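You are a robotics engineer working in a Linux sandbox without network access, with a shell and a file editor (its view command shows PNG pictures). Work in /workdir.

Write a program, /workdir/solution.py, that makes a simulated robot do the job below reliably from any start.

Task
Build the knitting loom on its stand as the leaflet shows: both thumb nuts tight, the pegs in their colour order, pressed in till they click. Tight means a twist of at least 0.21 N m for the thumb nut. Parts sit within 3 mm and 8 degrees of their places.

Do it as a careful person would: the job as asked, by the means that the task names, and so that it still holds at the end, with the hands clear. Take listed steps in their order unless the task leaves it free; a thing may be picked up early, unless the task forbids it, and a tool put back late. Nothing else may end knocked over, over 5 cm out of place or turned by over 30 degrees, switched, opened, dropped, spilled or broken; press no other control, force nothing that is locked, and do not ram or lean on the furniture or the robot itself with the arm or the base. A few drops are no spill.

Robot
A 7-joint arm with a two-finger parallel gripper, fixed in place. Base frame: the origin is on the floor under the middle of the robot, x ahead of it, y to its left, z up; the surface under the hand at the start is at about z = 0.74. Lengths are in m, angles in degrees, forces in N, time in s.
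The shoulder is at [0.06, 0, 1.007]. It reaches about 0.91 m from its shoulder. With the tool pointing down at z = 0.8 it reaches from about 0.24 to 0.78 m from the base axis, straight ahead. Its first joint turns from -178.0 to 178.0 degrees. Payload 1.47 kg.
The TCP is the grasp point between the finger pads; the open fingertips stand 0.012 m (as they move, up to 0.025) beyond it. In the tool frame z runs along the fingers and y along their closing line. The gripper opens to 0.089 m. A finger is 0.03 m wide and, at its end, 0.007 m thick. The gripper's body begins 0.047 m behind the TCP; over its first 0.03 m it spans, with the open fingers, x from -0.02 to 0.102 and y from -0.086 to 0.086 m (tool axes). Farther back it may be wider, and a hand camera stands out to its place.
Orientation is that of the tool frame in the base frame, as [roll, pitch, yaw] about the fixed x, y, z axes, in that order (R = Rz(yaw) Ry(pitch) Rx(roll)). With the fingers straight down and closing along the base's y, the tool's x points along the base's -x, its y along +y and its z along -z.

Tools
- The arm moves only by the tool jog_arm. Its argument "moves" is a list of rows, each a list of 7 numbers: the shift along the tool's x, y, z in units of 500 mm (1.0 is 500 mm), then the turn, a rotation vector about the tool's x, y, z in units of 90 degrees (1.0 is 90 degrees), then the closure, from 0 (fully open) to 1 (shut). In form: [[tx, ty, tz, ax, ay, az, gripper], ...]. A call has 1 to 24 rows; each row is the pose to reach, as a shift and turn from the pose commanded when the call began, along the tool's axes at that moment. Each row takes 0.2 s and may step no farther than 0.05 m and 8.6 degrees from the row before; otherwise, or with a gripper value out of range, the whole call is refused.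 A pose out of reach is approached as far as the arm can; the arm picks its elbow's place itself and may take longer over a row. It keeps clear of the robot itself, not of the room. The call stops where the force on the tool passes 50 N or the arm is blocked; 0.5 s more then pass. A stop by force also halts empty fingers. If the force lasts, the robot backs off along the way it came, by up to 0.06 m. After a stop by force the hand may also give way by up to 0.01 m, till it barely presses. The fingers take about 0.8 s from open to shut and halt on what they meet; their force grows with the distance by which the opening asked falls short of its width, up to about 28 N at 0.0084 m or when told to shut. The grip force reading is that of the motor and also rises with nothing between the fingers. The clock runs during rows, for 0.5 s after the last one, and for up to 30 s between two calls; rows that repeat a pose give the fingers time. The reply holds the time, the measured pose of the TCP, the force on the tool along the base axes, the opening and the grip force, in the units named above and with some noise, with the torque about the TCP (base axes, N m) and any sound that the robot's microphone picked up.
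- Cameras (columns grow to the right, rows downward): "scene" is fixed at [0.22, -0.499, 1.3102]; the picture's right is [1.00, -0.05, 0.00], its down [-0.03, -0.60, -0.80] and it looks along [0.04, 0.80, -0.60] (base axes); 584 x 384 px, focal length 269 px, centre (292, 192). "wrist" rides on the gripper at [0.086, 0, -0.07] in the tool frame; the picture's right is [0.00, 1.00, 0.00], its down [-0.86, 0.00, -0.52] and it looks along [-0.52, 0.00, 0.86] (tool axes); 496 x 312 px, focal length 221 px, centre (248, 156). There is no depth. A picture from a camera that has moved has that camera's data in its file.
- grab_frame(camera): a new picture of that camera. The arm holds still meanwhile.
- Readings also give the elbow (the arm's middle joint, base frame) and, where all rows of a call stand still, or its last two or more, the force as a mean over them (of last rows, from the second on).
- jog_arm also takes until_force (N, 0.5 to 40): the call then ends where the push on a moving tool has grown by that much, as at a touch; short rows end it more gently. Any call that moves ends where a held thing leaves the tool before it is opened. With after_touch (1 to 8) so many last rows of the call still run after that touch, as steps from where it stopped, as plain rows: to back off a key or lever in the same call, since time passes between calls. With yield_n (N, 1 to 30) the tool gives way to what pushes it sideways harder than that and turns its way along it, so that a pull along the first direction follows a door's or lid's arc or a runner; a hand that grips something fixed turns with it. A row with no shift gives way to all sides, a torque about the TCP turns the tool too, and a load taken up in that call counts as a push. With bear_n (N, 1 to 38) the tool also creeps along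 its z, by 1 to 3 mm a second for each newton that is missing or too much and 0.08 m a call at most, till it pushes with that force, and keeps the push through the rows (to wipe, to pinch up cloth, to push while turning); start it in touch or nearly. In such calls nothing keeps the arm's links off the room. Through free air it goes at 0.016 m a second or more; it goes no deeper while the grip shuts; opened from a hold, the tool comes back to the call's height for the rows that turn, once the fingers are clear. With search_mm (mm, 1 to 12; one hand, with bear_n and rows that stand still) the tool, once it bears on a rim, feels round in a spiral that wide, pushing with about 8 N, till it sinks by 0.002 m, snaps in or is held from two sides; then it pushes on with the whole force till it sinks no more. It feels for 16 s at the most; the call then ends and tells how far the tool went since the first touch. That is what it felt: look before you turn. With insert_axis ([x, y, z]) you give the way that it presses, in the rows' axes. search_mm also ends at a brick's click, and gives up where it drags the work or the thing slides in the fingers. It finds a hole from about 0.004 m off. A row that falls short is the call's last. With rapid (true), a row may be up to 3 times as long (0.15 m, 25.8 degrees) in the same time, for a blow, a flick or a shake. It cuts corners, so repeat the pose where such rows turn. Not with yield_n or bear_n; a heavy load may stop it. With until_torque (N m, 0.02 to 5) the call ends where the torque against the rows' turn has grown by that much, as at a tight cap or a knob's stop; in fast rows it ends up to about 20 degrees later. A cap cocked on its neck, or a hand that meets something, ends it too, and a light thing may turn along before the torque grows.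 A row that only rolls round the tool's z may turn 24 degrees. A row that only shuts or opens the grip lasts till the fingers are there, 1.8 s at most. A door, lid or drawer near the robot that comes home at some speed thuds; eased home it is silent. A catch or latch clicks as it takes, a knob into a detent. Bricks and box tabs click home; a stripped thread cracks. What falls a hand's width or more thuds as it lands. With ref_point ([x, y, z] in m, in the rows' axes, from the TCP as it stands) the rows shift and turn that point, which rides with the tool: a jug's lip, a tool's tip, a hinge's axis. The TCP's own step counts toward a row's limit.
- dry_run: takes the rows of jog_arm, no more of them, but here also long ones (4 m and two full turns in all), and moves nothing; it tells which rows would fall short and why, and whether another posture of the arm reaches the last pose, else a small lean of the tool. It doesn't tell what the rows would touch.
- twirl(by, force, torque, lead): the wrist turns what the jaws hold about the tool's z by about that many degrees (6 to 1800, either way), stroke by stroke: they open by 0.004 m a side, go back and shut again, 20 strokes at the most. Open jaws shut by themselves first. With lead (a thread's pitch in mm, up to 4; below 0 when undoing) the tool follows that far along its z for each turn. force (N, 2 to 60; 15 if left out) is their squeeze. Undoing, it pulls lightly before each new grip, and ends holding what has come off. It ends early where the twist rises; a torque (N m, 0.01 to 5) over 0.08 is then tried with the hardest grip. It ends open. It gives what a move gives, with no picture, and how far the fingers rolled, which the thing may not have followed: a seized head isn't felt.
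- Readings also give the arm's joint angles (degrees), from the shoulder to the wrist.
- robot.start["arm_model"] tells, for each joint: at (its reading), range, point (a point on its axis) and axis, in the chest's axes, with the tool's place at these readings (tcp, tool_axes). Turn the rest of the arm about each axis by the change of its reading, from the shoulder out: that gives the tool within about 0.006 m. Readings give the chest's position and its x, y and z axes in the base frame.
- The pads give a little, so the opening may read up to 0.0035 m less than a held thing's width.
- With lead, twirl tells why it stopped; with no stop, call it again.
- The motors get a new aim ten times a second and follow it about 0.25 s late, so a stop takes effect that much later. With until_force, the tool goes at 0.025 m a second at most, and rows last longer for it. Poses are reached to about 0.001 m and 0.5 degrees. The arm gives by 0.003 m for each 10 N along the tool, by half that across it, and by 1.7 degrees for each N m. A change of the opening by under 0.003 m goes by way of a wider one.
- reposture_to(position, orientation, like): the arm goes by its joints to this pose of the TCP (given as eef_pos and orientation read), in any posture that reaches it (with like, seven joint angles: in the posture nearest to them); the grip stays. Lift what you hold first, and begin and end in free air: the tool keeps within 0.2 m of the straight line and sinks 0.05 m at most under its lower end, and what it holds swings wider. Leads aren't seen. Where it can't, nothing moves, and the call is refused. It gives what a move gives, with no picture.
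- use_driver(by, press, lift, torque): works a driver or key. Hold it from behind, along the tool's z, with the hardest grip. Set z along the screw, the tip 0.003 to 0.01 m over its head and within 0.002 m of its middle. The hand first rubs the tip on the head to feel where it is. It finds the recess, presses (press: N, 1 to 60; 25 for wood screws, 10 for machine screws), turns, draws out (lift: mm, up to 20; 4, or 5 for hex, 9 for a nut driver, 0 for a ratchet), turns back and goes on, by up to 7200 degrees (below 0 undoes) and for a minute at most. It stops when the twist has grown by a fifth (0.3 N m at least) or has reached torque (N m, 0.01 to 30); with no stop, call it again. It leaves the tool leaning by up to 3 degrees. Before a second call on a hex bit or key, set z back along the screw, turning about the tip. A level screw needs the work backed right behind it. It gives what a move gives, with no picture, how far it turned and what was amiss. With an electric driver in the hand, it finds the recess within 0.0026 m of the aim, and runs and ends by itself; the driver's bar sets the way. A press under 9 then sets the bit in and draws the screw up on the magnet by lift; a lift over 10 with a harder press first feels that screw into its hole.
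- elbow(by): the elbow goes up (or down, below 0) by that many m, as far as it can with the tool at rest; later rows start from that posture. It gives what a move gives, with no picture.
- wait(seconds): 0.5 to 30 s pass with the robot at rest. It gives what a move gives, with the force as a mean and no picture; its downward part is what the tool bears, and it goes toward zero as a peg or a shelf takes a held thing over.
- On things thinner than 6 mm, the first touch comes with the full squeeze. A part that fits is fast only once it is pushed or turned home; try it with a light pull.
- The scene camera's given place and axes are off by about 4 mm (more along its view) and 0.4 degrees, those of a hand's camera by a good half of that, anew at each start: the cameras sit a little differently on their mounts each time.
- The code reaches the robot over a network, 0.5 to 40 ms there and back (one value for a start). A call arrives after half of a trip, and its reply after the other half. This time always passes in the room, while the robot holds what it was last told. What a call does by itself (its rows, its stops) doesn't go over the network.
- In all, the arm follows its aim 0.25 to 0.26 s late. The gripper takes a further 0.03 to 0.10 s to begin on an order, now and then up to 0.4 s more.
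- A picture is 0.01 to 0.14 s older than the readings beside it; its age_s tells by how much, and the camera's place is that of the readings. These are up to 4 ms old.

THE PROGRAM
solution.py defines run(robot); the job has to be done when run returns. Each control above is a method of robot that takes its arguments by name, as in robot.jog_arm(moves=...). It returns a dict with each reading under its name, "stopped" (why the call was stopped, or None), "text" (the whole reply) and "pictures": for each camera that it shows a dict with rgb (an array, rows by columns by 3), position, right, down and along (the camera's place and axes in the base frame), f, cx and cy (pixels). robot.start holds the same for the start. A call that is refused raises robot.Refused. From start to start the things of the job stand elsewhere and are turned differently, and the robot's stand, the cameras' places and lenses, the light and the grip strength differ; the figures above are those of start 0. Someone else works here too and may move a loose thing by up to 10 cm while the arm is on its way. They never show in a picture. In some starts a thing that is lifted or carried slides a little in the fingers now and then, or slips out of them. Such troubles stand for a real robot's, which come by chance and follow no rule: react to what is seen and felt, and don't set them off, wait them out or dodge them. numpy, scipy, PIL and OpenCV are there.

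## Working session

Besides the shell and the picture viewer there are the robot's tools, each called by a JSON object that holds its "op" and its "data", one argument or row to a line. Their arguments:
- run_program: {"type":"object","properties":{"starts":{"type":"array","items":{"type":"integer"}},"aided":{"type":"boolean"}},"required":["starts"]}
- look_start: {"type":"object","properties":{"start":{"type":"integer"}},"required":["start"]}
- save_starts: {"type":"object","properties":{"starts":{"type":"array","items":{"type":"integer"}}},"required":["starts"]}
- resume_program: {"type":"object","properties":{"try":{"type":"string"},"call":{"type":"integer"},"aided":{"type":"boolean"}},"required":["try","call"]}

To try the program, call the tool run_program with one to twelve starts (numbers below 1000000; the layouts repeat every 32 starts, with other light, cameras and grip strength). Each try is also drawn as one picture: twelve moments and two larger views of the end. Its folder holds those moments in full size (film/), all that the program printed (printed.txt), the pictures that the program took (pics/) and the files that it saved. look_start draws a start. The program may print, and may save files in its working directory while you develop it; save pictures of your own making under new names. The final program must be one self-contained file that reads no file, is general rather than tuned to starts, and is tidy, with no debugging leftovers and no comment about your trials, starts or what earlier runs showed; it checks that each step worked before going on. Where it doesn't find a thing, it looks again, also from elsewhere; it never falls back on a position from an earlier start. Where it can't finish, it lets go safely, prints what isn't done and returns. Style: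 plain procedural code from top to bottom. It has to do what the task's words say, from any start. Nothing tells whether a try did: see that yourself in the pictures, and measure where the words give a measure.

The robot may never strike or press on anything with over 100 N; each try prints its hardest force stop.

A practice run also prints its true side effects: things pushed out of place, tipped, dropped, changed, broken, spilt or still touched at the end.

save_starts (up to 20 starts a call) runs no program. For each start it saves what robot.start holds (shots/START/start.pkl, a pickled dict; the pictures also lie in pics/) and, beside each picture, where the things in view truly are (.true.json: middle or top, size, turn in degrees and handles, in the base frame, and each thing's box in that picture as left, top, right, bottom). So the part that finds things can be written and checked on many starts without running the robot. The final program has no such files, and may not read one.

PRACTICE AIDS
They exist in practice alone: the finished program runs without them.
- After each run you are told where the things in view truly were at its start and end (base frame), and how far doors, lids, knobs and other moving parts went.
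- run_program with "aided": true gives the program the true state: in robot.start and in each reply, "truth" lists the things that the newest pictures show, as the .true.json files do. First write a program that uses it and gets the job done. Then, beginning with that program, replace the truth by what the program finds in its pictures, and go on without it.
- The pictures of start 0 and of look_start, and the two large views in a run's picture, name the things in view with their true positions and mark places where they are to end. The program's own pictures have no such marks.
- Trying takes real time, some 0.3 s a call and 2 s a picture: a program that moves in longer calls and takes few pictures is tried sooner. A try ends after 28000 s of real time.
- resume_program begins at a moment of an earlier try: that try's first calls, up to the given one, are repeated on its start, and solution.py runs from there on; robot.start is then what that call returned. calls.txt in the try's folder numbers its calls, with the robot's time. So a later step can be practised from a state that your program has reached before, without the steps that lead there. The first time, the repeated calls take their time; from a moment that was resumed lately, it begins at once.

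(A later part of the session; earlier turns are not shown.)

```bash
cd /workdir && cat src/a_head.py src/b_room.py
```

```text
"""Builds the knitting loom: sleeves, ring, thumb nuts, then the pegs in the leaflet's colour order.

Lengths are in m and angles in degrees. The board frame lies on the table under the middle of the
mat, with u toward the peg racks and v toward the leaflet. A part has a place "p" (the middle of its
lower end as built in) and axes "R" (the third runs from that end to its top).
"""
import functools
import itertools

import cv2
import numpy as np
from scipy import ndimage
from scipy.optimize import least_squares
from scipy.spatial.transform import Rotation

UP = np.array([0.0, 0.0, 1.0])
FULL_OPENING = 0.0888
PAD_HALF = 0.015
WRIST_REACH = 0.73
CAMERA_AT = np.array([0.086, 0.0, -0.07])
CAMERA_AXES = np.array([[0.0, 1.0, 0.0], [-0.85564, 0.0, -0.51758], [-0.51758, 0.0, 0.85564]])

# The kit. Heights on the board count from the table, those of the loom from the stand's top.
MAT_TOP = 0.009
RACK_TOP = 0.022
STAND_TOP = 0.0265
RACK_ROWS = -0.075 + 0.056 * np.arange(4)
RACK_HOLES = np.array([[0.182 + 0.048 * i, v, RACK_TOP] for v in RACK_ROWS for i in range(3)])
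ROD_OFFSET = 0.105
ROD_LENGTH = 0.0875
RING_HEIGHT = 0.014
PEG_ANGLES = np.radians(15 + 30 * np.arange(12))
PEG_HOLES = np.stack([0.055 * np.cos(PEG_ANGLES), 0.055 * np.sin(PEG_ANGLES), np.full(12, RING_HEIGHT)], 1)
PIN_DEPTH = 0.010
THREAD_LENGTH = 0.0073
THREAD_PITCH = 1.25  # mm
NUT_TORQUE = 0.3  # N m
COLOURS = ("pink", "teal", "yellow")
STEPS = [("sleeve", "wood"), ("ring", "wood"), ("nut", "yellow")] + [("peg", colour) for colour in COLOURS]
PANEL_AT = np.array([0.134, 0.049, 0.0])  # the leaflet's view from above, on its page
PANEL_SCALE = 0.462

# Round parts as convex pieces, each a list of (height, radius).
PROFILE = {
    "peg": [[(0.0, 0.0022), (0.002, 0.003), (0.010, 0.003)],
            [(0.010, 0.0055), (0.036, 0.0055)],
            [(0.036, 0.0055), (0.041, 0.007), (0.0445, 0.0055), (0.047, 0.002)]],
    "sleeve": [[(0.0, 0.010), (0.055, 0.010)]],
    "nut": [[(0.0, 0.0075), (0.005, 0.0075)], [(0.005, 0.014), (0.014, 0.014)]],
    "rod": [[(0.0, 0.004), (ROD_LENGTH, 0.004)]],
}
LENGTH = {kind: pieces[-1][-1][0] for kind, pieces in PROFILE.items()}
SPACE = {"space": 0.035, "ring space": 0.12}

# Holds: how high the fingertips stand on a part gripped from above; heights and leans for other grips.
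TIPS_AT = {"peg": (0.016, 0.028), "sleeve": (0.028, 0.040), "nut": (0.003, 0.006)}
GRIP_AT = {"peg": (0.017, 0.025, 0.040), "sleeve": (0.012, 0.028, 0.043), "nut": (0.0095,)}
LEANS = [side * lean for lean in (15, 30, 45, 60, 70, 90, 120, 135, 150) for side in (1, -1)]
LEAN_COST = {"peg": 10, "sleeve": 90, "nut": 70, "ring": 0}
WIDE_GAP, NARROW_GAP, LEAVE_GAP = 0.010, 0.005, 0.008  # how much wider than a part the fingers open
PUSH_OPENING = 0.007
MOVE_COST = 50
GOOD_ENOUGH = 160

# The first pictures: the board's (u, v) that each aims at, the camera's place from there, and the way of its top.
SURVEY = [((-0.29, -0.02), (0, -0.02, 0.25), None), ((-0.10, -0.11), (0, 0, 0.23), None),
          ((0.06, -0.11), (0, 0, 0.23), None), ((0.22, -0.11), (0, 0, 0.23), None),
          ((0.23, 0.0), (0.08, -0.05, 0.16), 20), ((0.34, -0.02), (0.02, 0, 0.24), None),
          ((0.27, 0.14), (0, -0.02, 0.23), 90), ((0.21, 0.01), (-0.08, 0, 0.17), 170),
          ((0.23, -0.02), (0, -0.15, 0.2), 130), ((0.11, 0.15), (0, -0.03, 0.23), 90),
          ((-0.12, 0.10), (0, -0.02, 0.25), None)]

ARM = {}     # the arm's model
NOW = {}     # the latest readings, the commanded pose and what is held
ROOM = {}    # where the board, the stand and the leaflet are, and the hand camera's mounting error
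PARTS = []   # the loose and the built-in parts


class Trouble(Exception):
    """A step did not work out."""


class GiveUp(Exception):
    """The job can't be finished."""


# ---------------------------------------------------------------- geometry

def unit(v):
    v = np.asarray(v, float)
    return v / np.maximum(np.linalg.norm(v, axis=-1, keepdims=True), 1e-12)


def turn(axis, degrees):
    return Rotation.from_rotvec(np.radians(np.asarray(degrees, float))[..., None] * np.asarray(axis, float)).as_matrix()


def angle(a, b):
    return np.degrees(np.arccos(np.clip((unit(a) * unit(b)).sum(-1), -1, 1)))


def bearing(v):
    return np.degrees(np.arctan2(v[..., 1], v[..., 0]))


def axes_along(axis):
    """Axes whose third is the given one and whose second is level."""
    z = unit(axis)
    y = unit(np.cross(UP, z) + [0, 1e-9, 0])
    return np.stack([np.cross(y, z), y, z], -1)


def grid(*ranges):
    return np.stack(np.meshgrid(*ranges, indexing="ij"), -1).reshape(-1, len(ranges))


def placed(thing, local):
    return thing["p"] + np.asarray(local, float) @ thing["R"].T


def within(thing, points):
    return (np.asarray(points, float) - thing["p"]) @ thing["R"]


def middle(part):
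    return placed(part, [0, 0, LENGTH.get(part["kind"], RING_HEIGHT) / 2])


def outward(point):
    """The level direction from the shoulder to a point."""
    return unit((point - ARM["points"][0]) * [1, 1, 0])


# ---------------------------------------------------------------- what the arm may run into

def solid(thing, centre, half, corner=0.0, bore=0.0, floor=False):
    """A box in a thing's axes, with rounded upright edges and maybe a bore. Fingers may all but touch a floor."""
    return {"p": placed(thing, centre), "R": thing["R"], "half": np.array(half, float),
            "corner": corner, "bore": bore, "floor": floor}


def column(thing, x, y, low, high, radius, bore=0.0):
    return solid(thing, [x, y, (low + high) / 2], [radius, radius, (high - low) / 2], radius, bore)


def distance(body, points):
    local = np.abs(within(body, points))
    x, y = (local[..., :2] - body["half"][:2] + body["corner"]).T
    flat = np.hypot(np.maximum(x, 0), np.maximum(y, 0)) + np.minimum(np.maximum(x, y), 0) - body["corner"]
    if body["bore"]:
        flat = np.maximum(flat, body["bore"] - np.hypot(local[..., 0], local[..., 1]).T)
    tall = local[..., 2].T - body["half"][2]
    return (np.hypot(np.maximum(flat, 0), np.maximum(tall, 0)) + np.minimum(np.maximum(flat, tall), 0)).T


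def part_solids(part):
    if part["kind"] == "ring":
        h = RING_HEIGHT / 2
        return [column(part, 0, 0, 0, RING_HEIGHT, 0.069, 0.040)] + [
            solid(part, [side * 0.09, 0, h], [0.030, 0.014, h], 0.013) for side in (-1, 1)]
    return [column(part, 0, 0, piece[0][0], piece[-1][0], max(r for _, r in piece)) for piece in PROFILE[part["kind"]]]


def furniture():
    """Table, mat, racks, pins and stand."""
    board, stand = ROOM["board"], ROOM["stand"]
    h = (STAND_TOP - MAT_TOP) / 2
    return ([solid(board, [0, 0.2, -0.4], [0.8, 0.4, 0.4], floor=True),
             solid(board, [0.002, 0, 0], [0.31, 0.14, MAT_TOP], floor=True),
             solid(board, [0.002, 0, 0], [0.31, 0.14, MAT_TOP - 0.005]),
             solid(stand, [0, 0, -h], [0.13, 0.075, h], 0.035, floor=True),
             solid(stand, [0, 0, -h - 0.005], [0.13, 0.075, h], 0.035)]
            + [solid(board, [0.23, v, 0], [0.06, 0.012, RACK_TOP]) for v in RACK_ROWS]
            + [column(board, side * 0.105, -0.095, 0, RACK_TOP, 0.003) for side in (-1, 1)]
            + [column(stand, side * ROD_OFFSET, 0, 0, ROD_LENGTH, 0.004) for side in (-1, 1)])


def obstacles(*but):
    board, page = ROOM["board"], ROOM["page"]
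    doubt = page["doubt"]
    bodies = furniture() + [
        solid(page, [0, 0.10, -0.1], [0.21 + 5 * doubt, 0.20 + doubt, 0.1 + doubt]),
        solid(board, [0, 0.56, 0], [2, 0.2, 2]),
        solid(board, [-0.78, 0.2, 0], [0.2, 0.5, 2]),
        solid(board, [0.88, 0.2, 0], [0.2, 0.5, 2]),
        column({"p": ROOM["scene camera"], "R": np.eye(3)}, 0, 0, -0.03, 0.03, 0.03)]
    return bodies + [body for part in PARTS if not any(part is other for other in but) for body in part_solids(part)]


def reach_of_tips(opening):
    """How far the fingertips stand beyond the TCP."""
    return np.sqrt(0.055 ** 2 - (0.035465 - (FULL_OPENING - opening) / 2) ** 2) - 0.030039


def balls(points, radius):
    return np.hstack([np.asarray(points, float), np.full((len(points), 1), radius)])


@functools.lru_cache(64)
def hand(opening):
    """Balls (x, y, z, radius) in the tool's axes that cover fingers, gripper, camera and last link."""
    across = np.linspace(-PAD_HALF, PAD_HALF, 7)
    finger = np.vstack([
        balls(grid(across, [0, 0.0072], [0]), 0),
        balls(grid([-PAD_HALF, PAD_HALF], [0, 0.0072], -0.005 * np.arange(1, 7)), 0),
        balls(grid(np.linspace(-0.0118, 0.0118, 5), [0.0037], -0.004 - 0.006 * np.arange(6)), 0.0037),
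        balls(grid([-0.009, 0, 0.009], [0.008], [-0.045]), 0.009),
        balls(grid([-0.005, 0.005], [0.008, 0.024], [-0.061]), 0.013)])
    finger[:, 1:3] += [opening / 2, reach_of_tips(opening)]
    link = (finger[-1, 1:3] + [0.035, -0.0895]) / 2
    finger = np.vstack([finger, [0, *link, 0.018]])
    return np.vstack([
        finger, finger * [1, -1, 1, 1],
        balls(grid([0], [-0.026, 0, 0.026], [-0.068]), 0.024),
        balls(grid([0], [-0.022, 0.022], [-0.095, -0.125]), 0.040),
        balls(grid([-0.042], [-0.007, 0.007], [-0.098, -0.118]), 0.020),
        balls([[0.0925, 0, -0.081]], 0.023),
        balls(np.linspace([0.042, 0, -0.120], [0.075, 0, -0.094], 3), 0.012),
        balls(grid([0], [0], [-0.16, -0.195, -0.23, -0.26]), 0.054)])


def part_balls(part):
    """Balls in a part's own axes that cover it."""
    if part["kind"] == "ring":
        arms = grid([-0.105, -0.08, 0.08, 0.105], [-0.007, 0.007], [0])
        return balls(np.vstack([PEG_HOLES * [0.9, 0.9, 0], PEG_HOLES * [1.1, 1.1, 0], arms]) + [0, 0, 0.007], 0.009)
    if part["kind"] == "nut":
        return balls([[0, 0, 0.007]], 0.015)
    radius = max(r for _, r in PROFILE[part["kind"]][-1])
    return balls(grid([0], [0], np.linspace(radius / 2, LENGTH[part["kind"]] - radius / 2, 6)), radius)


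def spread(shape, p, R):
    """The balls of a shape at each of several poses."""
    centres = p[:, None] + shape[:, :3] @ R.transpose(0, 2, 1)
    return np.concatenate([centres, np.broadcast_to(shape[:, 3:], (*centres.shape[:2], 1))], 2)


def clearance(shapes, bodies, enough=0.02):
    """For each row of balls, the least gap to any of the bodies."""
    gaps = np.full(len(shapes), enough)
    small = shapes[0, :, 3] < 0.005
    for group in (shapes[:, small], shapes[:, ~small]):
        if group.size == 0:
            continue
        low, high = ((group[..., :3] + side * (group[..., 3:] + enough)).T.astype(np.float32, order="C") for side in (-1, 1))
        lowest, highest = low.min((1, 2)), high.max((1, 2))
        for body in bodies:
            extent = np.abs(body["R"]) @ body["half"]
            least, most = (body["p"] - extent).tolist(), (body["p"] + extent).tolist()
            if (lowest > most).any() or (highest < least).any():
                continue
            ball, row = np.nonzero((low[0] < most[0]) & (high[0] > least[0]) & (low[1] < most[1])
                                   & (high[1] > least[1]) & (low[2] < most[2]) & (high[2] > least[2]))
            near = group[row, ball]
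            gap = distance(body, near[:, :3]) - near[:, 3]
            if body["floor"]:
                gap[(gap > 0.0005) & (near[:, 3] < 0.005)] = enough
            np.minimum.at(gaps, row, gap)
    return gaps
```

```bash
cd /workdir && cat src/c_arm.py src/d_cam.py
```

```text
# ---------------------------------------------------------------- the arm

def learn_arm(start):
    model, chest = start["arm_model"], np.array(start["chest position"])
    limits = np.array(model["range"]) + [6, -6]
    limits[3, 0], limits[5] = 22, [-70, 145]
    ARM.update(at=np.array(model["at"]), limits=limits, points=model["point"] + chest, axes=unit(model["axis"]),
               tcp=model["tcp"] + chest, frame=np.array(model["tool_axes"]).T)


def forward(q):
    """The tool's places and axes, and the joints' points and axes, for rows of joint angles."""
    R, shift = np.tile(np.eye(3), (len(q), 1, 1)), np.zeros((len(q), 3))
    points, axes = [], []
    for j, (axis, point) in enumerate(zip(ARM["axes"], ARM["points"])):
        points.append(R @ point + shift)
        axes.append(R @ axis)
        R = R @ turn(axis, q[:, j] - ARM["at"][j])
        shift = points[-1] - R @ point
    return R @ ARM["tcp"] + shift, R @ ARM["frame"], np.stack(points, 1), np.stack(axes, 1)


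def solve(p, R, q, steps=20):
    """Joint angles near q for rows of tool poses, the upper arm little twisted, and whether they get there."""
    low, high = ARM["limits"].T
    for step in range(steps + 1):
        at, axes_at, points, axes = forward(q)
        left = R @ axes_at.transpose(0, 2, 1)
        spin = (left - left.transpose(0, 2, 1))[:, [2, 0, 1], [1, 2, 0]]
        spin = unit(spin) * np.arctan2(np.linalg.norm(spin, axis=1), np.trace(left, 0, 1, 2) - 1)[:, None]
        error = np.hstack([p - at, 0.3 * spin])
        if step == steps:
            return q, (np.linalg.norm(error, axis=1) < 0.001) & (np.abs(q[:, 6]) < high[6])
        jacobian = np.concatenate([np.cross(axes, at[:, None] - points), 0.3 * axes], 2)
        pull = np.radians(q) * [0, 0, -0.12, 0, 0, 0, 0] * (step < steps - 6)
        rest = error - np.einsum("nji,nj->ni", jacobian, pull)
        damped = jacobian.transpose(0, 2, 1) @ jacobian + 4e-4 * np.eye(6)
        change = pull + (jacobian @ np.linalg.solve(damped, rest[..., None]))[..., 0]
        q = q + np.degrees(change * np.minimum(1, 0.4 / (np.abs(change).max(1, keepdims=True) + 1e-9)))
        q = np.hstack([np.clip(q[:, :6], low[:6], high[:6]), (q[:, 6:] + 180) % 360 - 180])


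def posture(p, R):
    q = np.tile([0.0, 20, 0, 90, 0, 70, 0], (len(p), 1))
    q[:, 0] = bearing(p - 0.25 * R[:, :, 2] - ARM["points"][0])
    between = forward(q)[1].transpose(0, 2, 1) @ R
    q[:, 6] = np.degrees(np.arctan2(between[:, 1, 0] - between[:, 0, 1], between[:, 0, 0] + between[:, 1, 1]))
    return solve(p, R, q)


def awkwardness(q):
    """Grows for a twisted wrist and for a folded or stretched elbow."""
    return (0.5 * np.abs(q[:, 4]) + 0.3 * np.abs(q[:, 6])
            + 3 * np.maximum(q[:, 3] - 145, 0) + 3 * np.maximum(45 - q[:, 3], 0))


def arm_clearance(q, shape, bodies):
    """The least gap of the hand's shape and of the forearm, to the bodies and to the robot's own trunk."""
    p, R, points, _ = forward(q)
    share = np.linspace(0, 1, 5)[:, None]
    links = np.concatenate([points[:, 3, None] * share + points[:, 4, None] * (1 - share),
                            (points[:, 4] + p - 0.247 * R[:, :, 2])[:, None] / 2], 1)
    links = np.concatenate([links, np.full((*links.shape[:2], 1), 0.07)], 2)
    shapes = np.concatenate([spread(shape, p, R), links], 1)
    shoulder = {"p": ARM["points"][0], "R": np.eye(3)}
    trunk = [column(shoulder, 0, 0, -1.0, -0.25, 0.22), column(shoulder, 0, 0, -0.3, 0.06, 0.12)]
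    return np.minimum(clearance(shapes, bodies), clearance(shapes[:, :-5], trunk))


def carried():
    """The hand as it is now, with what it holds."""
    shape, held = hand(round(NOW["opening"], 3)), NOW["held"]
    if held is None:
        return shape
    return np.vstack([shape, spread(part_balls(held["part"]), held["p"][None], held["R"][None])[0]])


def route(goal):
    """Postures between here and the goal such that straight joint moves through them touch nothing."""
    shape, bodies = carried(), obstacles(NOW["held"] and NOW["held"]["part"])
    ends = np.array([NOW["q"], goal])
    needed = min(0.016, arm_clearance(ends, shape, bodies).min() - 0.002)
    anchors = np.vstack([ends, ends.mean(0)])
    p, R = forward(anchors)[:2]
    ways = [[]]
    for rise, back in ((0.04, 0), (0.08, 0.02), (0.13, 0.06), (0.05, 0.12), (0.2, 0.15), (0.1, 0.2), (0.28, 0.25)):
        aims = p + rise * UP - back * outward(p)
        aims[2, 2] = max(aims[2, 2], aims[:2, 2].max())
        first, last, between = solve(aims, R, anchors, 12)[0]
        first[6], last[6], between[6] = anchors[:, 6]
        ways += [[between], [first], [last], [first, last], [first, between, last]]
    for way in ways:
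        stops = [ends[0], *way, goal]
        path = np.vstack([np.linspace(a, b, 3 + int(np.abs((b - a) * [2, 2, 2, 2, 1, 1, 0.5]).max() / 3))
                          for a, b in zip(stops, stops[1:])])
        if arm_clearance(path, shape, bodies).min() >= needed:
            return [stop for a, b in zip(stops, stops[1:]) for stop in legs(a, b)]
    raise Trouble("there is no free way for the arm")


def legs(a, b):
    """Halves a joint move until the tool keeps near a straight line."""
    path = forward(np.linspace(a, b, 9))[0]
    astray = np.linalg.norm(path - np.linspace(path[0], path[-1], 9), axis=1).max()
    if astray < 0.13 and path[:, 2].min() > path[[0, -1], 2].min() - 0.03:
        return [b]
    return legs(a, (a + b) / 2) + legs((a + b) / 2, b)


def note(reply, aim=None):
    """Keeps a reply's readings. Without an aim, the arm is commanded to where it is."""
    NOW.update(reply=reply, p=np.array(reply["eef_pos"]), q=np.array(reply["joint angles"]),
               R=Rotation.from_euler("xyz", reply["orientation"], degrees=True).as_matrix(),
               opening=reply["gripper_width"])
    NOW["aim"], NOW["aim axes"] = aim or (NOW["p"], NOW["R"])
    NOW["clicked"] = NOW.get("clicked") or "snap" in reply["text"] or "click" in reply["text"]
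    return reply


def travel(robot, q, p=None, R=None):
    """Goes by the joints to a posture, ending exactly at the pose if one is given."""
    stops = route(q)
    poses = list(zip(*forward(np.array(stops))[:2]))
    if p is not None:
        poses[-1] = p, R
    for stop, (place, axes) in zip(stops, poses):
        try:
            reply = robot.reposture_to(position=place.tolist(), like=stop.tolist(),
                                       orientation=Rotation.from_matrix(axes).as_euler("xyz", degrees=True).tolist())
        except robot.Refused as refusal:
            raise Trouble(f"the arm refused a move ({refusal})")
        note(reply, None if reply["stopped"] else (place, axes))
        if np.linalg.norm(NOW["p"] - place) > 0.01:
            raise Trouble("the arm was stopped on its way")


def move(robot, p, R=None, opening=None, step=0.04, rest=0, **options):
    """Moves the tool on a straight line, and tells whether it got there unhindered."""
    if opening is not None:
        NOW["grip"] = float(np.clip(1 - opening / FULL_OPENING, 0, 1))
    start, axes = NOW["aim"], NOW["aim axes"]
    R = axes if R is None else R
    shift, spin = (p - start) @ axes, Rotation.from_matrix(axes.T @ R).as_rotvec(degrees=True)
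    count = int(max(1, np.ceil(np.linalg.norm(shift) / step), np.ceil(np.linalg.norm(spin) / 8)))
    if count + rest > 24:
        halfway = axes @ Rotation.from_rotvec(spin / 2, degrees=True).as_matrix()
        return (move(robot, (start + p) / 2, halfway, None, step, 0, **options)
                and move(robot, p, R, None, step, rest, **options))
    shares = np.minimum(np.arange(1, count + rest + 1) / count, 1)
    rows = [[*(share * shift / 0.5).tolist(), *(share * spin / 90).tolist(), NOW["grip"]] for share in shares]
    reply = robot.jog_arm(moves=rows, **options)
    free = not reply["stopped"] and "out of reach" not in reply["text"]
    note(reply, (np.array(p, float), R) if free else None)
    return free


def set_opening(robot, opening):
    move(robot, NOW["aim"], opening=opening, rest=1)


def servo(robot, p):
    """Makes up for what the arm falls short of a near point by."""
    for _ in range(4):
        error = p - NOW["p"]
        if np.linalg.norm(error * [1, 1, 0.7]) < 0.0006:
            return
        move(robot, NOW["aim"] + 0.7 * error)


# ---------------------------------------------------------------- pictures

def project(view, points):
    local = (np.asarray(points) - view["position"]) @ view["axes"].T
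    return view["centre"] + view["f"] * local[..., :2] / np.maximum(local[..., 2:], 1e-3)


def rays(view, pixels):
    flat = (np.asarray(pixels, float) - view["centre"]) / view["f"]
    return unit(flat @ view["axes"][:2] + view["axes"][2])


def on_plane(view, pixels, point, normal=UP):
    ways = rays(view, pixels)
    return view["position"] + ways * ((point - view["position"]) @ normal / (ways @ normal))[..., None]


def sample(image, pixels):
    """The image's values at an array of pixel places; 0 outside."""
    flat = np.clip(pixels, -9, 9999).astype(np.float32).reshape(-1, 2)
    rows = np.resize(flat, (len(flat) // 1024 + 1, 1024, 2))
    values = cv2.remap(image, rows[..., 0], rows[..., 1], cv2.INTER_LINEAR)
    return values.reshape(-1, *image.shape[2:])[:len(flat)].reshape(*pixels.shape[:-1], *image.shape[2:])


def as_view(picture):
    return {"rgb": picture["rgb"].astype(np.float32), "f": picture["f"], "position": np.array(picture["position"]),
            "centre": np.array([picture["cx"], picture["cy"]]) - 0.5,
            "axes": np.array([picture["right"], picture["down"], picture["along"]])}


def find_stand_roughly(view):
    """The stand's pose from the red-brown patch of its size in a picture, or None."""
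    xs, ys = np.arange(-0.3, 1.0, 0.004), np.arange(-0.9, 0.9, 0.004)
    seen = sample(view["rgb"], project(view, grid(xs, ys, [0.74 + STAND_TOP]))).reshape(len(xs), len(ys), 3)
    tints, usual = -np.diff(np.log(seen + 4)), np.median(-np.diff(np.log(view["rgb"] + 4)), (0, 1))
    red, yellow = np.moveaxis(tints - usual, -1, 0)
    best, stand = 0.07, None
    for least in (0.10, 0.13, 0.16, 0.19, 0.23, 0.28):
        mask = ((red > least) & (red > 0.9 * yellow) & (seen[..., 0] > 46)).astype(np.uint8)
        mask = cv2.morphologyEx(cv2.morphologyEx(mask, cv2.MORPH_CLOSE, np.ones((3, 3))), cv2.MORPH_OPEN, np.ones((7, 7)))
        for contour in cv2.findContours(mask, cv2.RETR_EXTERNAL, cv2.CHAIN_APPROX_NONE)[0]:
            (j, i), size, slant = cv2.minAreaRect(contour)
            hollow = 1 - cv2.contourArea(contour) / (size[0] * size[1] + 1)
            misfit = abs(max(size) * 0.004 - 0.26) + abs(min(size) * 0.004 - 0.15) + 0.05 * hollow
            if misfit < best:
                p = np.array([xs[0] + i * 0.004, ys[0] + j * 0.004, 0.74 + STAND_TOP])
                R = turn(UP, (90 if size[0] >= size[1] else 0) - slant)
                best, stand = misfit, {"p": p, "R": R if R[:, 1] @ outward(p) > 0 else R @ turn(UP, 180)}
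    return stand


def page_at(u, v, yaw, doubt):
    """The leaflet's printed face: x to the right and y up the page from the middle of its lower edge."""
    board = ROOM["board"]
    return {"p": placed(board, [u, v, 0]), "R": board["R"] @ turn(UP, yaw) @ turn([1, 0, 0], 63), "doubt": doubt}


def aim_camera(robot, target, offset, side=None):
    """Brings the hand camera to target + offset, or nearer the robot if it must, facing the target.

    The picture's top points about along side, or wherever the arm has least to travel."""
    shape, bodies = carried(), obstacles(NOW["held"] and NOW["held"]["part"])
    for back, rise in ((0, 0), (0.03, 0.02), (0.07, 0.03), (0.12, 0.04), (0.18, 0.06), (0.26, 0.08)):
        eye = target + offset - back * outward(target) + rise * UP
        R = axes_along(target - eye) @ turn(UP, np.arange(0, 360, 15)) @ CAMERA_AXES
        p = eye - R @ CAMERA_AT
        q, fine = posture(p, R)
        fine &= arm_clearance(q, shape, bodies) > 0.018
        cost = np.abs(q - NOW["q"]).max(1) + awkwardness(q)
        if side is not None:
            cost += 5 * angle(-R @ CAMERA_AXES[1], side)
        for k in sorted(np.flatnonzero(fine), key=lambda k: cost[k])[:3]:
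            try:
                return travel(robot, q[k], p[k], R[k])
            except Trouble:
                continue
    raise Trouble("the camera can't be brought to a view")


def shadow(view, shape):
    """The pixels that a row of balls covers."""
    mask = np.zeros(view["rgb"].shape[:2], np.uint8)
    depth = (shape[:, :3] - view["position"]) @ view["axes"][2]
    for pixel, radius, far in zip(project(view, shape[:, :3]), shape[:, 3], depth):
        if far > radius + 0.01:
            stretch = np.hypot(1, min(1, np.linalg.norm(pixel - view["centre"]) / view["f"]))
            size = stretch * view["f"] * (radius + 0.002) / np.sqrt(far ** 2 - radius ** 2)
            cv2.circle(mask, np.round(pixel).astype(int).tolist(), int(size + 2), 1, -1)
    return mask


def take_picture(robot):
    """A picture of the hand camera; "open" is 1 where the hand doesn't hide the room."""
    note(robot.wait(seconds=0.5), (NOW["aim"], NOW["aim axes"]))
    view = as_view(robot.grab_frame(camera="wrist")["pictures"]["wrist"])
    view["open"] = 1 - shadow(view, spread(carried(), NOW["p"][None], NOW["R"][None])[0]).astype(np.float32)
    return prepared(view) if "white" in ROOM else view


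def shows(view, points):
    """Which points the picture shows well, with some room around them."""
    room = cv2.erode(view["open"], np.ones((21, 21)), borderValue=0)
    near = np.linalg.norm(points - view["position"], axis=-1) < 0.4
    return (sample(room, project(view, points)) > 0.5) & near & (angle(view["position"] - points, UP) < 52)


def cover(robot, views, points, most):
    """Takes more pictures until two show each of the points."""
    counts = sum(shows(view, points).astype(int) for view in views) + np.zeros(len(points), int)
    for _ in range(most):
        wanting = points[counts < 2]
        if len(wanting) == 0:
            break
        close = np.linalg.norm(wanting[:, None] - wanting, axis=2) < 0.11
        group = close[close.sum(1).argmax()]
        target = wanting[group].mean(0)
        others = [view["position"] for view in views if shows(view, target[None])[0]] or [target + outward(target)]
        try:
            aim_camera(robot, target, 0.24 * UP + 0.04 * unit((target - others[-1]) * [1, 1, 0]))
        except Trouble:
            counts[np.flatnonzero(counts < 2)[group]] = 2
            continue
        views.append(take_picture(robot))
        counts += shows(views[-1], points)
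```

```bash
cd /workdir && cat src/e_cal.py src/f_find.py
```

```text
def remounted(view, mount):
    """The view with the camera shifted and turned on its mount."""
    return dict(view, position=view["position"] + mount[:3] @ view["axes"],
                axes=Rotation.from_rotvec(mount[3:]).as_matrix() @ view["axes"])


def flatten(view, image, thing, corner, step, size):
    """The image as it lies on a plane of a thing's axes: columns go along x and rows along y, from a corner."""
    lens = np.array([[view["f"], 0, view["centre"][0]], [0, view["f"], view["centre"][1]], [0, 0, 1]])
    plane = np.column_stack([step * thing["R"][:, :2], placed(thing, corner) - view["position"]])
    return cv2.warpPerspective(image, lens @ view["axes"] @ plane, size, flags=cv2.INTER_LINEAR | cv2.WARP_INVERSE_MAP)


def find_holes(view, thing, centre, half, radius=0.003):
    """The pixels of the round dark holes in the wood, on a plane of a thing's axes around a centre."""
    step = 0.0005
    corner = np.asarray(centre) - [half, half, 0]
    red = flatten(view, view["rgb"][..., 0] * view["open"], thing, corner, step, [int(2 * half / step)] * 2)
    k = int(2.3 * radius / step)
    r = np.hypot(*np.mgrid[-k:k + 1, -k:k + 1]) * step
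    pattern = np.clip((r - radius) / 0.001 + 0.5, 0, 1).astype(np.float32)
    match = np.pad(cv2.matchTemplate(red, pattern, cv2.TM_CCOEFF_NORMED), k)
    found = []
    for i, j in zip(*np.nonzero((match > 0.7) & (match == cv2.dilate(match, np.ones((k, k)))))):
        window = np.s_[i - k:i + k + 1, j - k:j + k + 1]
        rim = red[window][(r > 1.6 * radius) & (r < 2.1 * radius)]
        wood, hole = np.median(rim), np.median(red[window][r < 0.5 * radius])
        if hole < 0.62 * wood and rim.min() > 0.65 * wood:
            weight = np.clip((0.8 * wood + 0.2 * hole - red[window]) / (0.5 * (wood - hole)), 0, 1) * (r < 1.7 * radius)
            down, across = ndimage.center_of_mass(weight)
            found.append(project(view, placed(thing, corner + step * np.array([j - k + across, i - k + down, 0]))))
    return np.reshape(found, (-1, 2))


def match_pattern(seen, pattern, yaws, tolerance):
    """The level pose that puts most of a pattern's points on seen ones, and how many those are."""
    best, pose = 0, None
    for yaw in yaws:
        turned = pattern @ turn(UP, yaw).T
        shifts = (seen[:, None] - turned).reshape(-1, 3)
        apart = np.linalg.norm(shifts[:, None] - shifts, axis=2)
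        votes = np.maximum(1 - (apart / tolerance) ** 2, 0)
        k = votes.sum(1).argmax()
        if votes[k].sum() > best:
            best, pose = votes[k].sum(), {"p": votes[k] @ shifts / votes[k].sum(), "R": turn(UP, yaw)}
    return pose, best


def pair_up(view, pixels, thing, pattern, tolerance):
    """The pattern's points and the pixels that show them."""
    seen = on_plane(view, pixels, placed(thing, pattern[0]), thing["R"][:, 2])
    apart = np.linalg.norm(seen[:, None] - placed(thing, pattern), axis=2)
    near = apart.min(1) < tolerance
    return pattern[apart.argmin(1)[near]], pixels[near]


def nudged(thing, change):
    """A pose shifted by change[:3] and turned by the rotation vector change[3:]."""
    return dict(thing, p=thing["p"] + change[:3], R=Rotation.from_rotvec(change[3:]).as_matrix() @ thing["R"])


def calibrate(views):
    """Finds the board's pose and the camera's mounting error from the racks' holes. Tells whether it could."""
    rough = ROOM["board"]
    centre = RACK_HOLES.mean(0)
    holes = [find_holes(view, rough, centre, 0.15) for view in views]
    seen = np.vstack([on_plane(view, pixels, placed(rough, centre)) for view, pixels in zip(views, holes)])
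    if len(seen) < 30:
        return False
    board = match_pattern(seen, RACK_HOLES, bearing(rough["R"][:, 0]) + np.arange(-6, 7), 0.006)[0]
    pairs = [pair_up(view, pixels, board, RACK_HOLES, 0.008) for view, pixels in zip(views, holes)]

    def board_at(x):
        return nudged(board, np.r_[x[6:9], 0, 0, x[9]])

    def misfit(x):
        return np.concatenate([(project(remounted(view, x[:6]), placed(board_at(x), points)) - pixels).ravel()
                               for view, (points, pixels) in zip(views, pairs)])

    result = least_squares(misfit, np.zeros(10), loss="cauchy", f_scale=0.3, x_scale=0.001)
    if len(result.fun) < 60 or np.median(np.abs(result.fun)) > 0.4:
        return False
    ROOM.update(board=board_at(result.x), mount=result.x[:6])
    return True


# ---------------------------------------------------------------- finding the parts

def chroma(rgb):
    """Log red over green, and log green over blue."""
    return -np.diff(np.log(rgb + 6))


def balance_white(views):
    bare = placed(ROOM["board"], grid(np.arange(0.33, 0.5, 0.01), np.arange(-0.15, 0.3, 0.01), [0]))
    seen = [sample(view["rgb"], project(view, bare[shows(view, bare)])) for view in views]
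    ROOM["white"] = np.median(chroma(np.vstack(seen)), 0)


def ramp(value, low, high):
    return np.clip((value - low) / (high - low), 0, 1).astype(np.float32)


def prepared(view):
    """The view from its true place, with a soft mask for each of the kit's colours."""
    rgb = cv2.GaussianBlur(view["rgb"], None, 0.5) * np.exp([-ROOM["white"][0], 0, ROOM["white"][1]]).astype(np.float32)
    red, yellow = np.moveaxis(chroma(rgb), -1, 0)
    gold = ramp(yellow - 1.2 * np.abs(red), 0.17, 0.31)
    ruddy = ramp(red - 0.75 * yellow, -0.01, 0.05)
    cores = {"pink": ramp(red - 1.5 * yellow, 0.09, 0.25), "teal": ramp(-red, 0.07, 0.22), "yellow": gold,
             "wood": ramp(yellow, 0.14, 0.24) * (1 - ruddy) * (1 - gold),
             "brown": ramp(red, 0.12, 0.20) * ramp(yellow, 0.03, 0.10) * ruddy}
    r, g, b = np.moveaxis(rgb, -1, 0)
    masks = {}
    for name, strength in (("pink", r - g), ("teal", g - r), ("yellow", r - b), ("wood", r - b), ("brown", r - g)):
        # An edge lies where the colour has half its strength, whatever the brightness behind it.
        edge = ramp(strength / np.maximum(cv2.dilate(strength, np.ones((5, 5))), 4), 0.25, 0.7)
        others = np.minimum(sum(core for other, core in cores.items() if other != name), 1)
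        masks[name] = np.minimum(edge, np.maximum(cores[name], cv2.dilate(cores[name], np.ones((3, 3))) * (1 - others)))
    pixels = np.dstack(np.meshgrid(*map(np.arange, red.shape[::-1])))
    glare = cv2.dilate(ramp(view["rgb"][..., :2].min(2), 238, 250), np.ones((3, 3)))
    return dict(remounted(view, ROOM["mount"]), masks=masks, glare=glare, steep=rays(view, pixels)[..., 2] < -0.47)


def rounded(x, y, corner, heights):
    """Points around a rounded rectangle at some heights."""
    angles = np.radians(np.arange(7.5, 360, 15))
    around = np.stack([np.cos(angles), np.sin(angles)], 1)
    outline = corner * around + np.sign(around) * [x - corner, y - corner]
    return np.array([[*point, z] for z in heights for point in outline])


@functools.lru_cache
def convex_pieces(kind):
    """A thing's shape as sets of points with convex hulls."""
    if kind in SPACE:
        return [rounded(SPACE[kind], SPACE[kind], SPACE[kind], [-0.015, 0.025])]
    if kind == "stand":
        return [rounded(0.13, 0.075, 0.035, [-0.002, -0.010])]
    if kind == "page":
        return [grid([-0.21, 0.21], [0, 0.12], [0])]
    if kind == "panel":
        return [rounded(0.13, 0.075, 0.035, [0]) * PANEL_SCALE]
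    if kind == "board":
        return ([rounded(0.06, 0.012, 0, [MAT_TOP, RACK_TOP]) + [0.23, v, 0] for v in RACK_ROWS]
                + [rounded(0.003, 0.003, 0.003, [MAT_TOP, RACK_TOP]) + [side * 0.105, -0.095, 0] for side in (-1, 1)])
    if kind == "ring":
        edges = np.stack([rounded(r, r, r, [z]) for r in (0.041, 0.069) for z in (0, RING_HEIGHT)], 1)
        return ([np.vstack([edges[k - 1], edges[k]]) for k in range(24)]
                + [rounded(0.03, 0.014, 0.014, [0, RING_HEIGHT]) + [side * 0.09, 0, 0] for side in (-1, 1)])
    return [np.vstack([rounded(r, r, r, [z]) for z, r in piece]) for piece in PROFILE[kind]]


def silhouette(view, thing, corner=(0, 0), size=None, fine=1):
    """The share of each pixel of a window that a thing covers."""
    size = size or view["open"].shape[::-1]
    image = np.zeros((size[1] * fine, size[0] * fine), np.uint8)
    for piece in convex_pieces(thing["kind"]):
        pixels = ((project(view, placed(thing, piece)) - corner + 0.5) * fine - 0.5) * 16
        if np.abs(pixels).max() < 1e5:
            cv2.fillConvexPoly(image, cv2.convexHull(np.round(pixels).astype(np.int32)), 255, shift=4)
    return cv2.resize(image, size, interpolation=cv2.INTER_AREA).astype(np.float32) / 255


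def evidence(view, colour, known, corner=(0, 0), size=None):
    """A colour's mask in a window, and how much each pixel counts: little where something else may be in front."""
    size = size or view["open"].shape[::-1]
    window = np.s_[corner[1]:corner[1] + size[1], corner[0]:corner[0] + size[0]]
    masks = {name: mask[window] for name, mask in view["masks"].items()}
    other = np.minimum(sum(mask for name, mask in masks.items() if name not in (colour, "brown")), 1)
    mask, weight = masks[colour], view["open"][window] * (1 - 0.8 * other)
    if colour == "brown":
        weight = view["open"][window] * (1 - cv2.dilate(other, np.ones((3, 3))))
    if colour == "yellow":  # In the shade, yellow takes on the colour of wood.
        mask, weight = np.minimum(mask + masks["wood"], 1), weight * (1 - 0.85 * view["glare"][window])
    for thing in known:
        if colour in (thing["colour"], "brown"):
            weight = weight * (1 - cv2.dilate(silhouette(view, thing, corner, size), np.ones((5, 5))))
        elif (colour, thing["colour"]) == ("yellow", "wood"):
            weight = weight * (1 - cv2.dilate(silhouette(view, thing, corner, size), np.ones((5, 5))) * masks["wood"])
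    return mask, weight


def windows(thing, views, known, most=6):
    """For the views that show a thing best: the view, a window around it, and the evidence in there."""
    found = []
    for view in views:
        pixels = project(view, placed(thing, np.vstack(convex_pieces(thing["kind"]))))
        low = np.maximum(pixels.min(0) - 12, 0).astype(int).tolist()
        size = tuple((np.minimum(pixels.max(0) + 13, view["open"].shape[::-1]).astype(int) - low).tolist())
        if min(size) > 20 and np.linalg.norm(view["position"] - thing["p"]) < 0.45:
            worth = sample(view["open"], project(view, middle(thing) + 0.6 * (placed(thing, convex_pieces(thing["kind"])[0]) - middle(thing)))).mean()
            found.append((worth / np.linalg.norm(view["position"] - thing["p"]), view, low, size))
    found.sort(key=lambda entry: -entry[0])
    return [(view, low, size, *evidence(view, thing["colour"], known, low, size)) for _, view, low, size in found[:most]]


def pivoted(thing, change):
    """A pose nudged about the thing's middle."""
    moved = nudged(thing, change)
    return dict(moved, p=moved["p"] + middle(thing) + change[:3] - middle(moved))


def gap_below(part, bodies):
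    """How far a part hangs over what would carry it."""
    points = placed(part, np.vstack(convex_pieces(part["kind"])))
    return min(distance(body, points).min() for body in bodies)


def fit_outline(thing, seen, freedom, blurs=(2.5, 2.5, 1.2, 1.2, 0.7, 0.7), floors=()):
    """Moves a thing so that its outline meets its colour's mask, and so that it touches the floors.

    freedom holds the likely shifts (m) and turns (radians) along the base axes."""
    steps = np.array([0.0005] * 3 + [0.0005 / LENGTH.get(thing["kind"], 0.2) * 2] * 3)
    change = np.zeros(6)
    for blur in blurs:
        poses = [pivoted(thing, change + step) for step in np.vstack([np.zeros(6), np.diag(steps)])]
        normal, pull = np.diag(1.0 / np.square(freedom)), -change / np.square(freedom)
        for view, corner, size, mask, weight in seen:
            drawn = [silhouette(view, pose, corner, size, 4) for pose in poses]
            counted = weight * cv2.dilate(drawn[0], np.ones((int(3 * blur) * 2 + 1,) * 2))
            misfits = np.array([cv2.GaussianBlur((mask - image) * counted, None, blur).ravel() for image in drawn])
            slopes = (misfits[0] - misfits[1:]) / steps[:, None]
            normal, pull = normal + 4 * slopes @ slopes.T, pull + 4 * slopes @ misfits[0]
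        if floors:
            gaps = np.array([gap_below(pose, floors) for pose in poses]) / 0.00015
            slopes = (gaps[0] - gaps[1:]) / steps
            normal, pull = normal + np.outer(slopes, slopes), pull + slopes * gaps[0]
        change = change + np.clip(np.linalg.solve(normal, pull), -10 * steps, 10 * steps)
    return pivoted(thing, change)


def agreement(thing, seen):
    """How well a thing's outline and the masks agree, from 0 to 1, and in how many views' worth it shows."""
    both = either = shown = 0.0
    for view, corner, size, mask, weight in seen:
        drawn = silhouette(view, thing, corner, size, 2)
        counted = weight * cv2.dilate(drawn, np.ones((9, 9)))
        both += (np.minimum(drawn, mask) * counted).sum()
        either += (np.maximum(drawn, mask) * counted).sum()
        pixels = project(view, placed(thing, np.vstack(convex_pieces(thing["kind"])))).astype(np.float32)
        shown += (drawn * weight).sum() / cv2.contourArea(cv2.convexHull(pixels))
    return both / max(either, 1), shown


def guess_pose(kind, colour, seed, seen):
    """The pose near a point that best covers the colour's masks, by trial."""
    rng = np.random.default_rng(0)
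    length, radius = LENGTH[kind], max(r for piece in PROFILE[kind] for _, r in piece)
    heights, radii = np.vstack(PROFILE[kind]).T
    along = np.linspace(0.001, length - 0.001, 24)
    inside = np.interp(along, heights, radii)[:, None] * 0.8 * turn(UP, 137.5 * np.arange(24))[:, 0]
    inside[:, 2] = along - length / 2
    axes = rng.normal(size=(1500, 3)) * np.repeat([[1, 1, 1], [1, 1, 0.05], [0, 0, 1]], 500, 0)
    centres = seed + rng.normal(size=(1500, 3)) * 0.006
    for scatter in (1, 0.6, 0.3, 0):
        points = centres[:, None] + inside @ axes_along(axes).transpose(0, 2, 1)
        score = 0
        for view, corner, _, mask, weight in seen:
            slant = np.radians(angle(axes, seed - view["position"]))
            area = 1.6 * radius * length * np.sin(slant) + 3 * radius ** 2 * np.abs(np.cos(slant))
            score = score + area * sample((mask - 0.5) * weight, project(view, points) - corner).mean(1)
        best = np.repeat(np.argsort(-score)[:30], 20)
        centres = centres[best] + rng.normal(size=(600, 3)) * 0.003 * scatter
        axes = unit(unit(axes[best]) + rng.normal(size=(600, 3)) * 0.2 * scatter)
    return [{"kind": kind, "colour": colour, "built": False, "p": centres[0] - axis * length / 2, "R": axes_along(axis)}
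            for axis in (axes[0], -axes[0])[:1 if kind == "sleeve" else 2]]


def supports():
    """What a loose part may rest on."""
    return furniture() + [body for part in PARTS if part["kind"] == "ring" for body in part_solids(part)]


def floor_under(points):
    """The height of the table, the mat or the stand under each point."""
    heights = np.full(len(points), ROOM["board"]["p"][2])
    for body in furniture():
        if body["floor"]:
            over = distance(body, points * [1, 1, 0] + body["p"][2] * UP) < 0
            heights[over] = np.maximum(heights[over], body["p"][2] + body["half"][2])
    return heights


def settled(part, seen):
    """A part that stands on an end, for all the pictures tell, is set exactly so. Gives the part and its merit."""
    if part["kind"] == "sleeve" and part["R"][2, 2] < 0:
        part = dict(part, p=placed(part, [0, 0, LENGTH["sleeve"]]), R=axes_along(-part["R"][:, 2]))
    options = [(part, agreement(part, seen)[0])]
    if abs(part["R"][2, 2]) > 0.75:
        upright = dict(part, p=np.array([*middle(part)[:2], floor_under(middle(part)[None])[0]]), R=np.eye(3))
        upright = fit_outline(upright, seen, [0.005, 0.005] + [1e-6] * 4, (2.0, 1.0, 0.7, 0.7))
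        options.append((upright, agreement(upright, seen)[0] + 0.03))
    return max(options, key=lambda option: option[1])


def likely_points(views, layers):
    """The points over the table where most of the views show a colour."""
    board, step = ROOM["board"], 0.003
    corner, size, heights = [-0.52, -0.21], (335, 190), np.arange(0.006, 0.11, 0.007)
    total = np.zeros((len(heights), size[1], size[0], 2), np.float32)
    for view, layer in zip(views, layers):
        for k, height in enumerate(heights):
            total[k] += flatten(view, layer, board, [*corner, height], step, size)
    k, i, j = np.nonzero(total[..., 0] > 0.3 * (total[..., 1] + 0.7))
    points = placed(board, np.stack([corner[0] + step * j, corner[1] + step * i, heights[k]], 1))
    x, _, ahead = within(ROOM["page"], points).T
    low = np.min([distance(body, points) for body in supports()], 0) < 0.045
    return points[low & ((ahead > 0.004) | (np.abs(x) > 0.21))]


def colour_layers(views, colour):
    """For each view, what speaks for a colour that no known thing explains, and what the view can tell at all."""
    layers = []
    for view in views:
        weight = evidence(view, colour, fixtures() + PARTS)[1]
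        printed = silhouette(view, dict(ROOM["page"], kind="page"))
        layer = np.dstack([view["masks"][colour] * weight * (1 - 0.6 * printed), view["open"] * np.maximum(weight, 0.5)])
        layers.append(cv2.GaussianBlur(layer, None, 2) * view["steep"][..., None])
    return layers


def missing(colour):
    """The kinds of part of a colour of which fewer are known than the kit has."""
    kit = {"wood": {"sleeve": 2}, "yellow": {"peg": 4, "nut": 2}}.get(colour, {"peg": 4})
    return [kind for kind, count in kit.items() if sum(p["kind"] == kind and p["colour"] == colour for p in PARTS) < count]


def fixtures():
    return [dict(ROOM["board"], kind="board", colour="wood")]


def part_near(seed, colour, views):
    """The missing part that best explains a colour near a point, its merit, and in how many views' worth it shows."""
    space = {"kind": "space", "colour": colour, "p": seed - 0.007 * UP, "R": np.eye(3)}
    seen = windows(space, views, fixtures() + PARTS)
    floors = [body for body in supports() if distance(body, seed[None])[0] < 0.06]
    if not seen or not floors:
        return None, 0, 0
    fits = [fit_outline(pose, seen, [0.02] * 3 + [1] * 3, (2.5, 2.0, 1.2), floors)
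            for kind in missing(colour) for pose in guess_pose(kind, colour, seed, seen)]
    part = max(fits, key=lambda pose: agreement(pose, seen)[0])
    part, merit = settled(fit_outline(part, seen, [0.02] * 3 + [1] * 3, (1.2, 0.7, 0.7), floors), seen)
    doubled = any(distance(body, middle(part)[None])[0] < 0.003 for other in PARTS for body in part_solids(other))
    return part, 0 if doubled else merit, agreement(part, seen)[1]


def find_parts(views, least):
    """Adds to PARTS the missing pegs, nuts and sleeves that match the views that well. Gives the doubtful places."""
    places = []
    for colour in ("pink", "teal", "wood", "yellow"):
        if not missing(colour):
            continue
        layers = colour_layers(views, colour)
        points, doubtful = likely_points(views, layers), []
        for _ in range(12):
            votes = sum(sample(layer, project(view, points)) for view, layer in zip(views, layers))
            share = votes[:, 0] / (votes[:, 1] + 0.7)
            if not missing(colour) or share.max(initial=0) < 0.3:
                break
            seed = points[share.argmax()]
            points = points[(share > 0.3) & (np.linalg.norm(points - seed, axis=1) > 0.012)]
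            part, merit, shown = part_near(seed, colour, views)
            DEBUG.append((colour, part and part["kind"], share.max(), merit, shown, part)) #dev
            if merit > 0.8 and shown > 1.4:
                PARTS.append(part)
                layers = colour_layers(views, colour)
            elif merit > 0.4:
                doubtful.append((merit, part))
                points = points[np.linalg.norm(points - middle(part), axis=1) > 0.02]
        for _, part in sorted(doubtful, key=lambda entry: -entry[0]):
            merit, shown = agreement(part, windows(part, views, fixtures() + PARTS))
            if part["kind"] in missing(colour) and merit > least + 0.08 * (colour == "wood") and shown > 1.1:
                PARTS.append(part)
            elif missing(colour):
                places.append(middle(part))
    return places
DEBUG=[] #dev


def ring_in_sight(view, ring):
    holes = placed(ring, PEG_HOLES)
    return (sample(view["open"], project(view, holes)) * (np.linalg.norm(holes - view["position"], axis=1) < 0.4)).any()


def fit_holes(ring, views, freedom):
    """The ring's pose from the empty peg holes in the views, and how many of them were seen."""
    start, count = ring, 0
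    for tolerance in (0.008, 0.003):
        pairs = [(view, *pair_up(view, find_holes(view, ring, [0, 0, RING_HEIGHT], 0.075), ring, PEG_HOLES, tolerance))
                 for view in views if ring_in_sight(view, ring)]

        def misfit(change):
            holes = [project(view, placed(nudged(start, change), points)) - pixels for view, points, pixels in pairs]
            return np.concatenate([0.2 * change / freedom, *(x.ravel() for x in holes)])

        ring = nudged(start, least_squares(misfit, np.zeros(6), loss="soft_l1", f_scale=0.3, x_scale=freedom).x)
        count = sum(len(points) for _, points, _ in pairs)
    return ring, count


def find_ring(views):
    """Adds the loose ring to PARTS if the views show it: a circle of twelve holes with two arms."""
    board = ROOM["board"]
    best, ring = 5.5, None
    for view in views:
        centre = within(board, on_plane(view, view["centre"], board["p"])) + [0, 0, 0.021]
        seen = on_plane(view, find_holes(view, board, centre, 0.16), placed(board, centre))
        pose, count = match_pattern(seen, PEG_HOLES, np.arange(0, 30, 3), 0.006) if len(seen) > 5 else (None, 0)
        if count > best:
            best, ring = count, dict(pose, kind="ring", colour="wood", built=False)
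    if ring is None:
        return
    ring = fit_holes(ring, views, np.array([0.01] * 3 + [0.1] * 3))[0]
    options = [dict(ring, R=ring["R"] @ turn(UP, 30 * k)) for k in range(6)]
    seen = windows(dict(ring, kind="ring space"), views, fixtures())
    PARTS.append(max(options, key=lambda option: agreement(option, seen)[0]))


def fit_stand(views, freedom=0.02):
    """The stand's pose from its outline, how well that matches, and in how many views' worth it shows."""
    stand = dict(ROOM["stand"], kind="stand", colour="brown")
    for blurs in ((5, 5, 2.5), (1.2, 0.7, 0.7)):
        seen = windows(stand, views, PARTS, 4)
        stand = fit_outline(stand, seen, [freedom, freedom, 1e-6, 1e-6, 1e-6, 10 * freedom], blurs)
    return stand, *agreement(stand, seen)


def read_leaflet(views):
    """Finds the leaflet by its view from above, and reads each hole's colour there. Tells whether it could."""
    page = page_at(0, 0.183, 0, 0)
    shifts = grid(np.arange(-0.15, 0.22, 0.003), np.arange(-0.015, 0.016, 0.005), [0]) @ ROOM["board"]["R"].T
    rims = [placed(page, PANEL_AT + rounded(0.13 + more, 0.075 + more, 0.035 + more, [0]) * PANEL_SCALE)
            for more in (-0.008, 0.008)]
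    inner, outer = (sum(sample(view["masks"]["brown"], project(view, rim + shifts[:, None])).mean(1) for view in views)
                    for rim in rims)
    panel = {"kind": "panel", "colour": "brown", "p": placed(page, PANEL_AT) + shifts[(inner - outer).argmax()], "R": page["R"]}
    views = [view for view in views if sample(view["open"], project(view, placed(panel, convex_pieces("panel")[0]))).min() > 0.5]
    if not views:
        return False
    panel = fit_outline(panel, windows(panel, views, []), [0.02, 0.02, 0.002, 1e-6, 1e-6, 0.05])
    spots = placed(panel, PEG_HOLES * [PANEL_SCALE, PANEL_SCALE, 0])
    plan = np.full(12, "yellow")
    for colour in ("pink", "teal"):
        strength = np.mean([sample(cv2.blur(view["masks"][colour], (3, 3)), project(view, spots)) for view in views], 0)
        order = np.argsort(-strength)
        DEBUG.append(strength[order[3:5]]) #dev
        if strength[order[3]] < 2 * strength[order[4]] + 0.05:
            return False
        plan[order[:4]] = colour
    ROOM.update(plan=plan.tolist(), page={"p": placed(panel, -PANEL_AT), "R": panel["R"], "doubt": 0.003})
    return True
```

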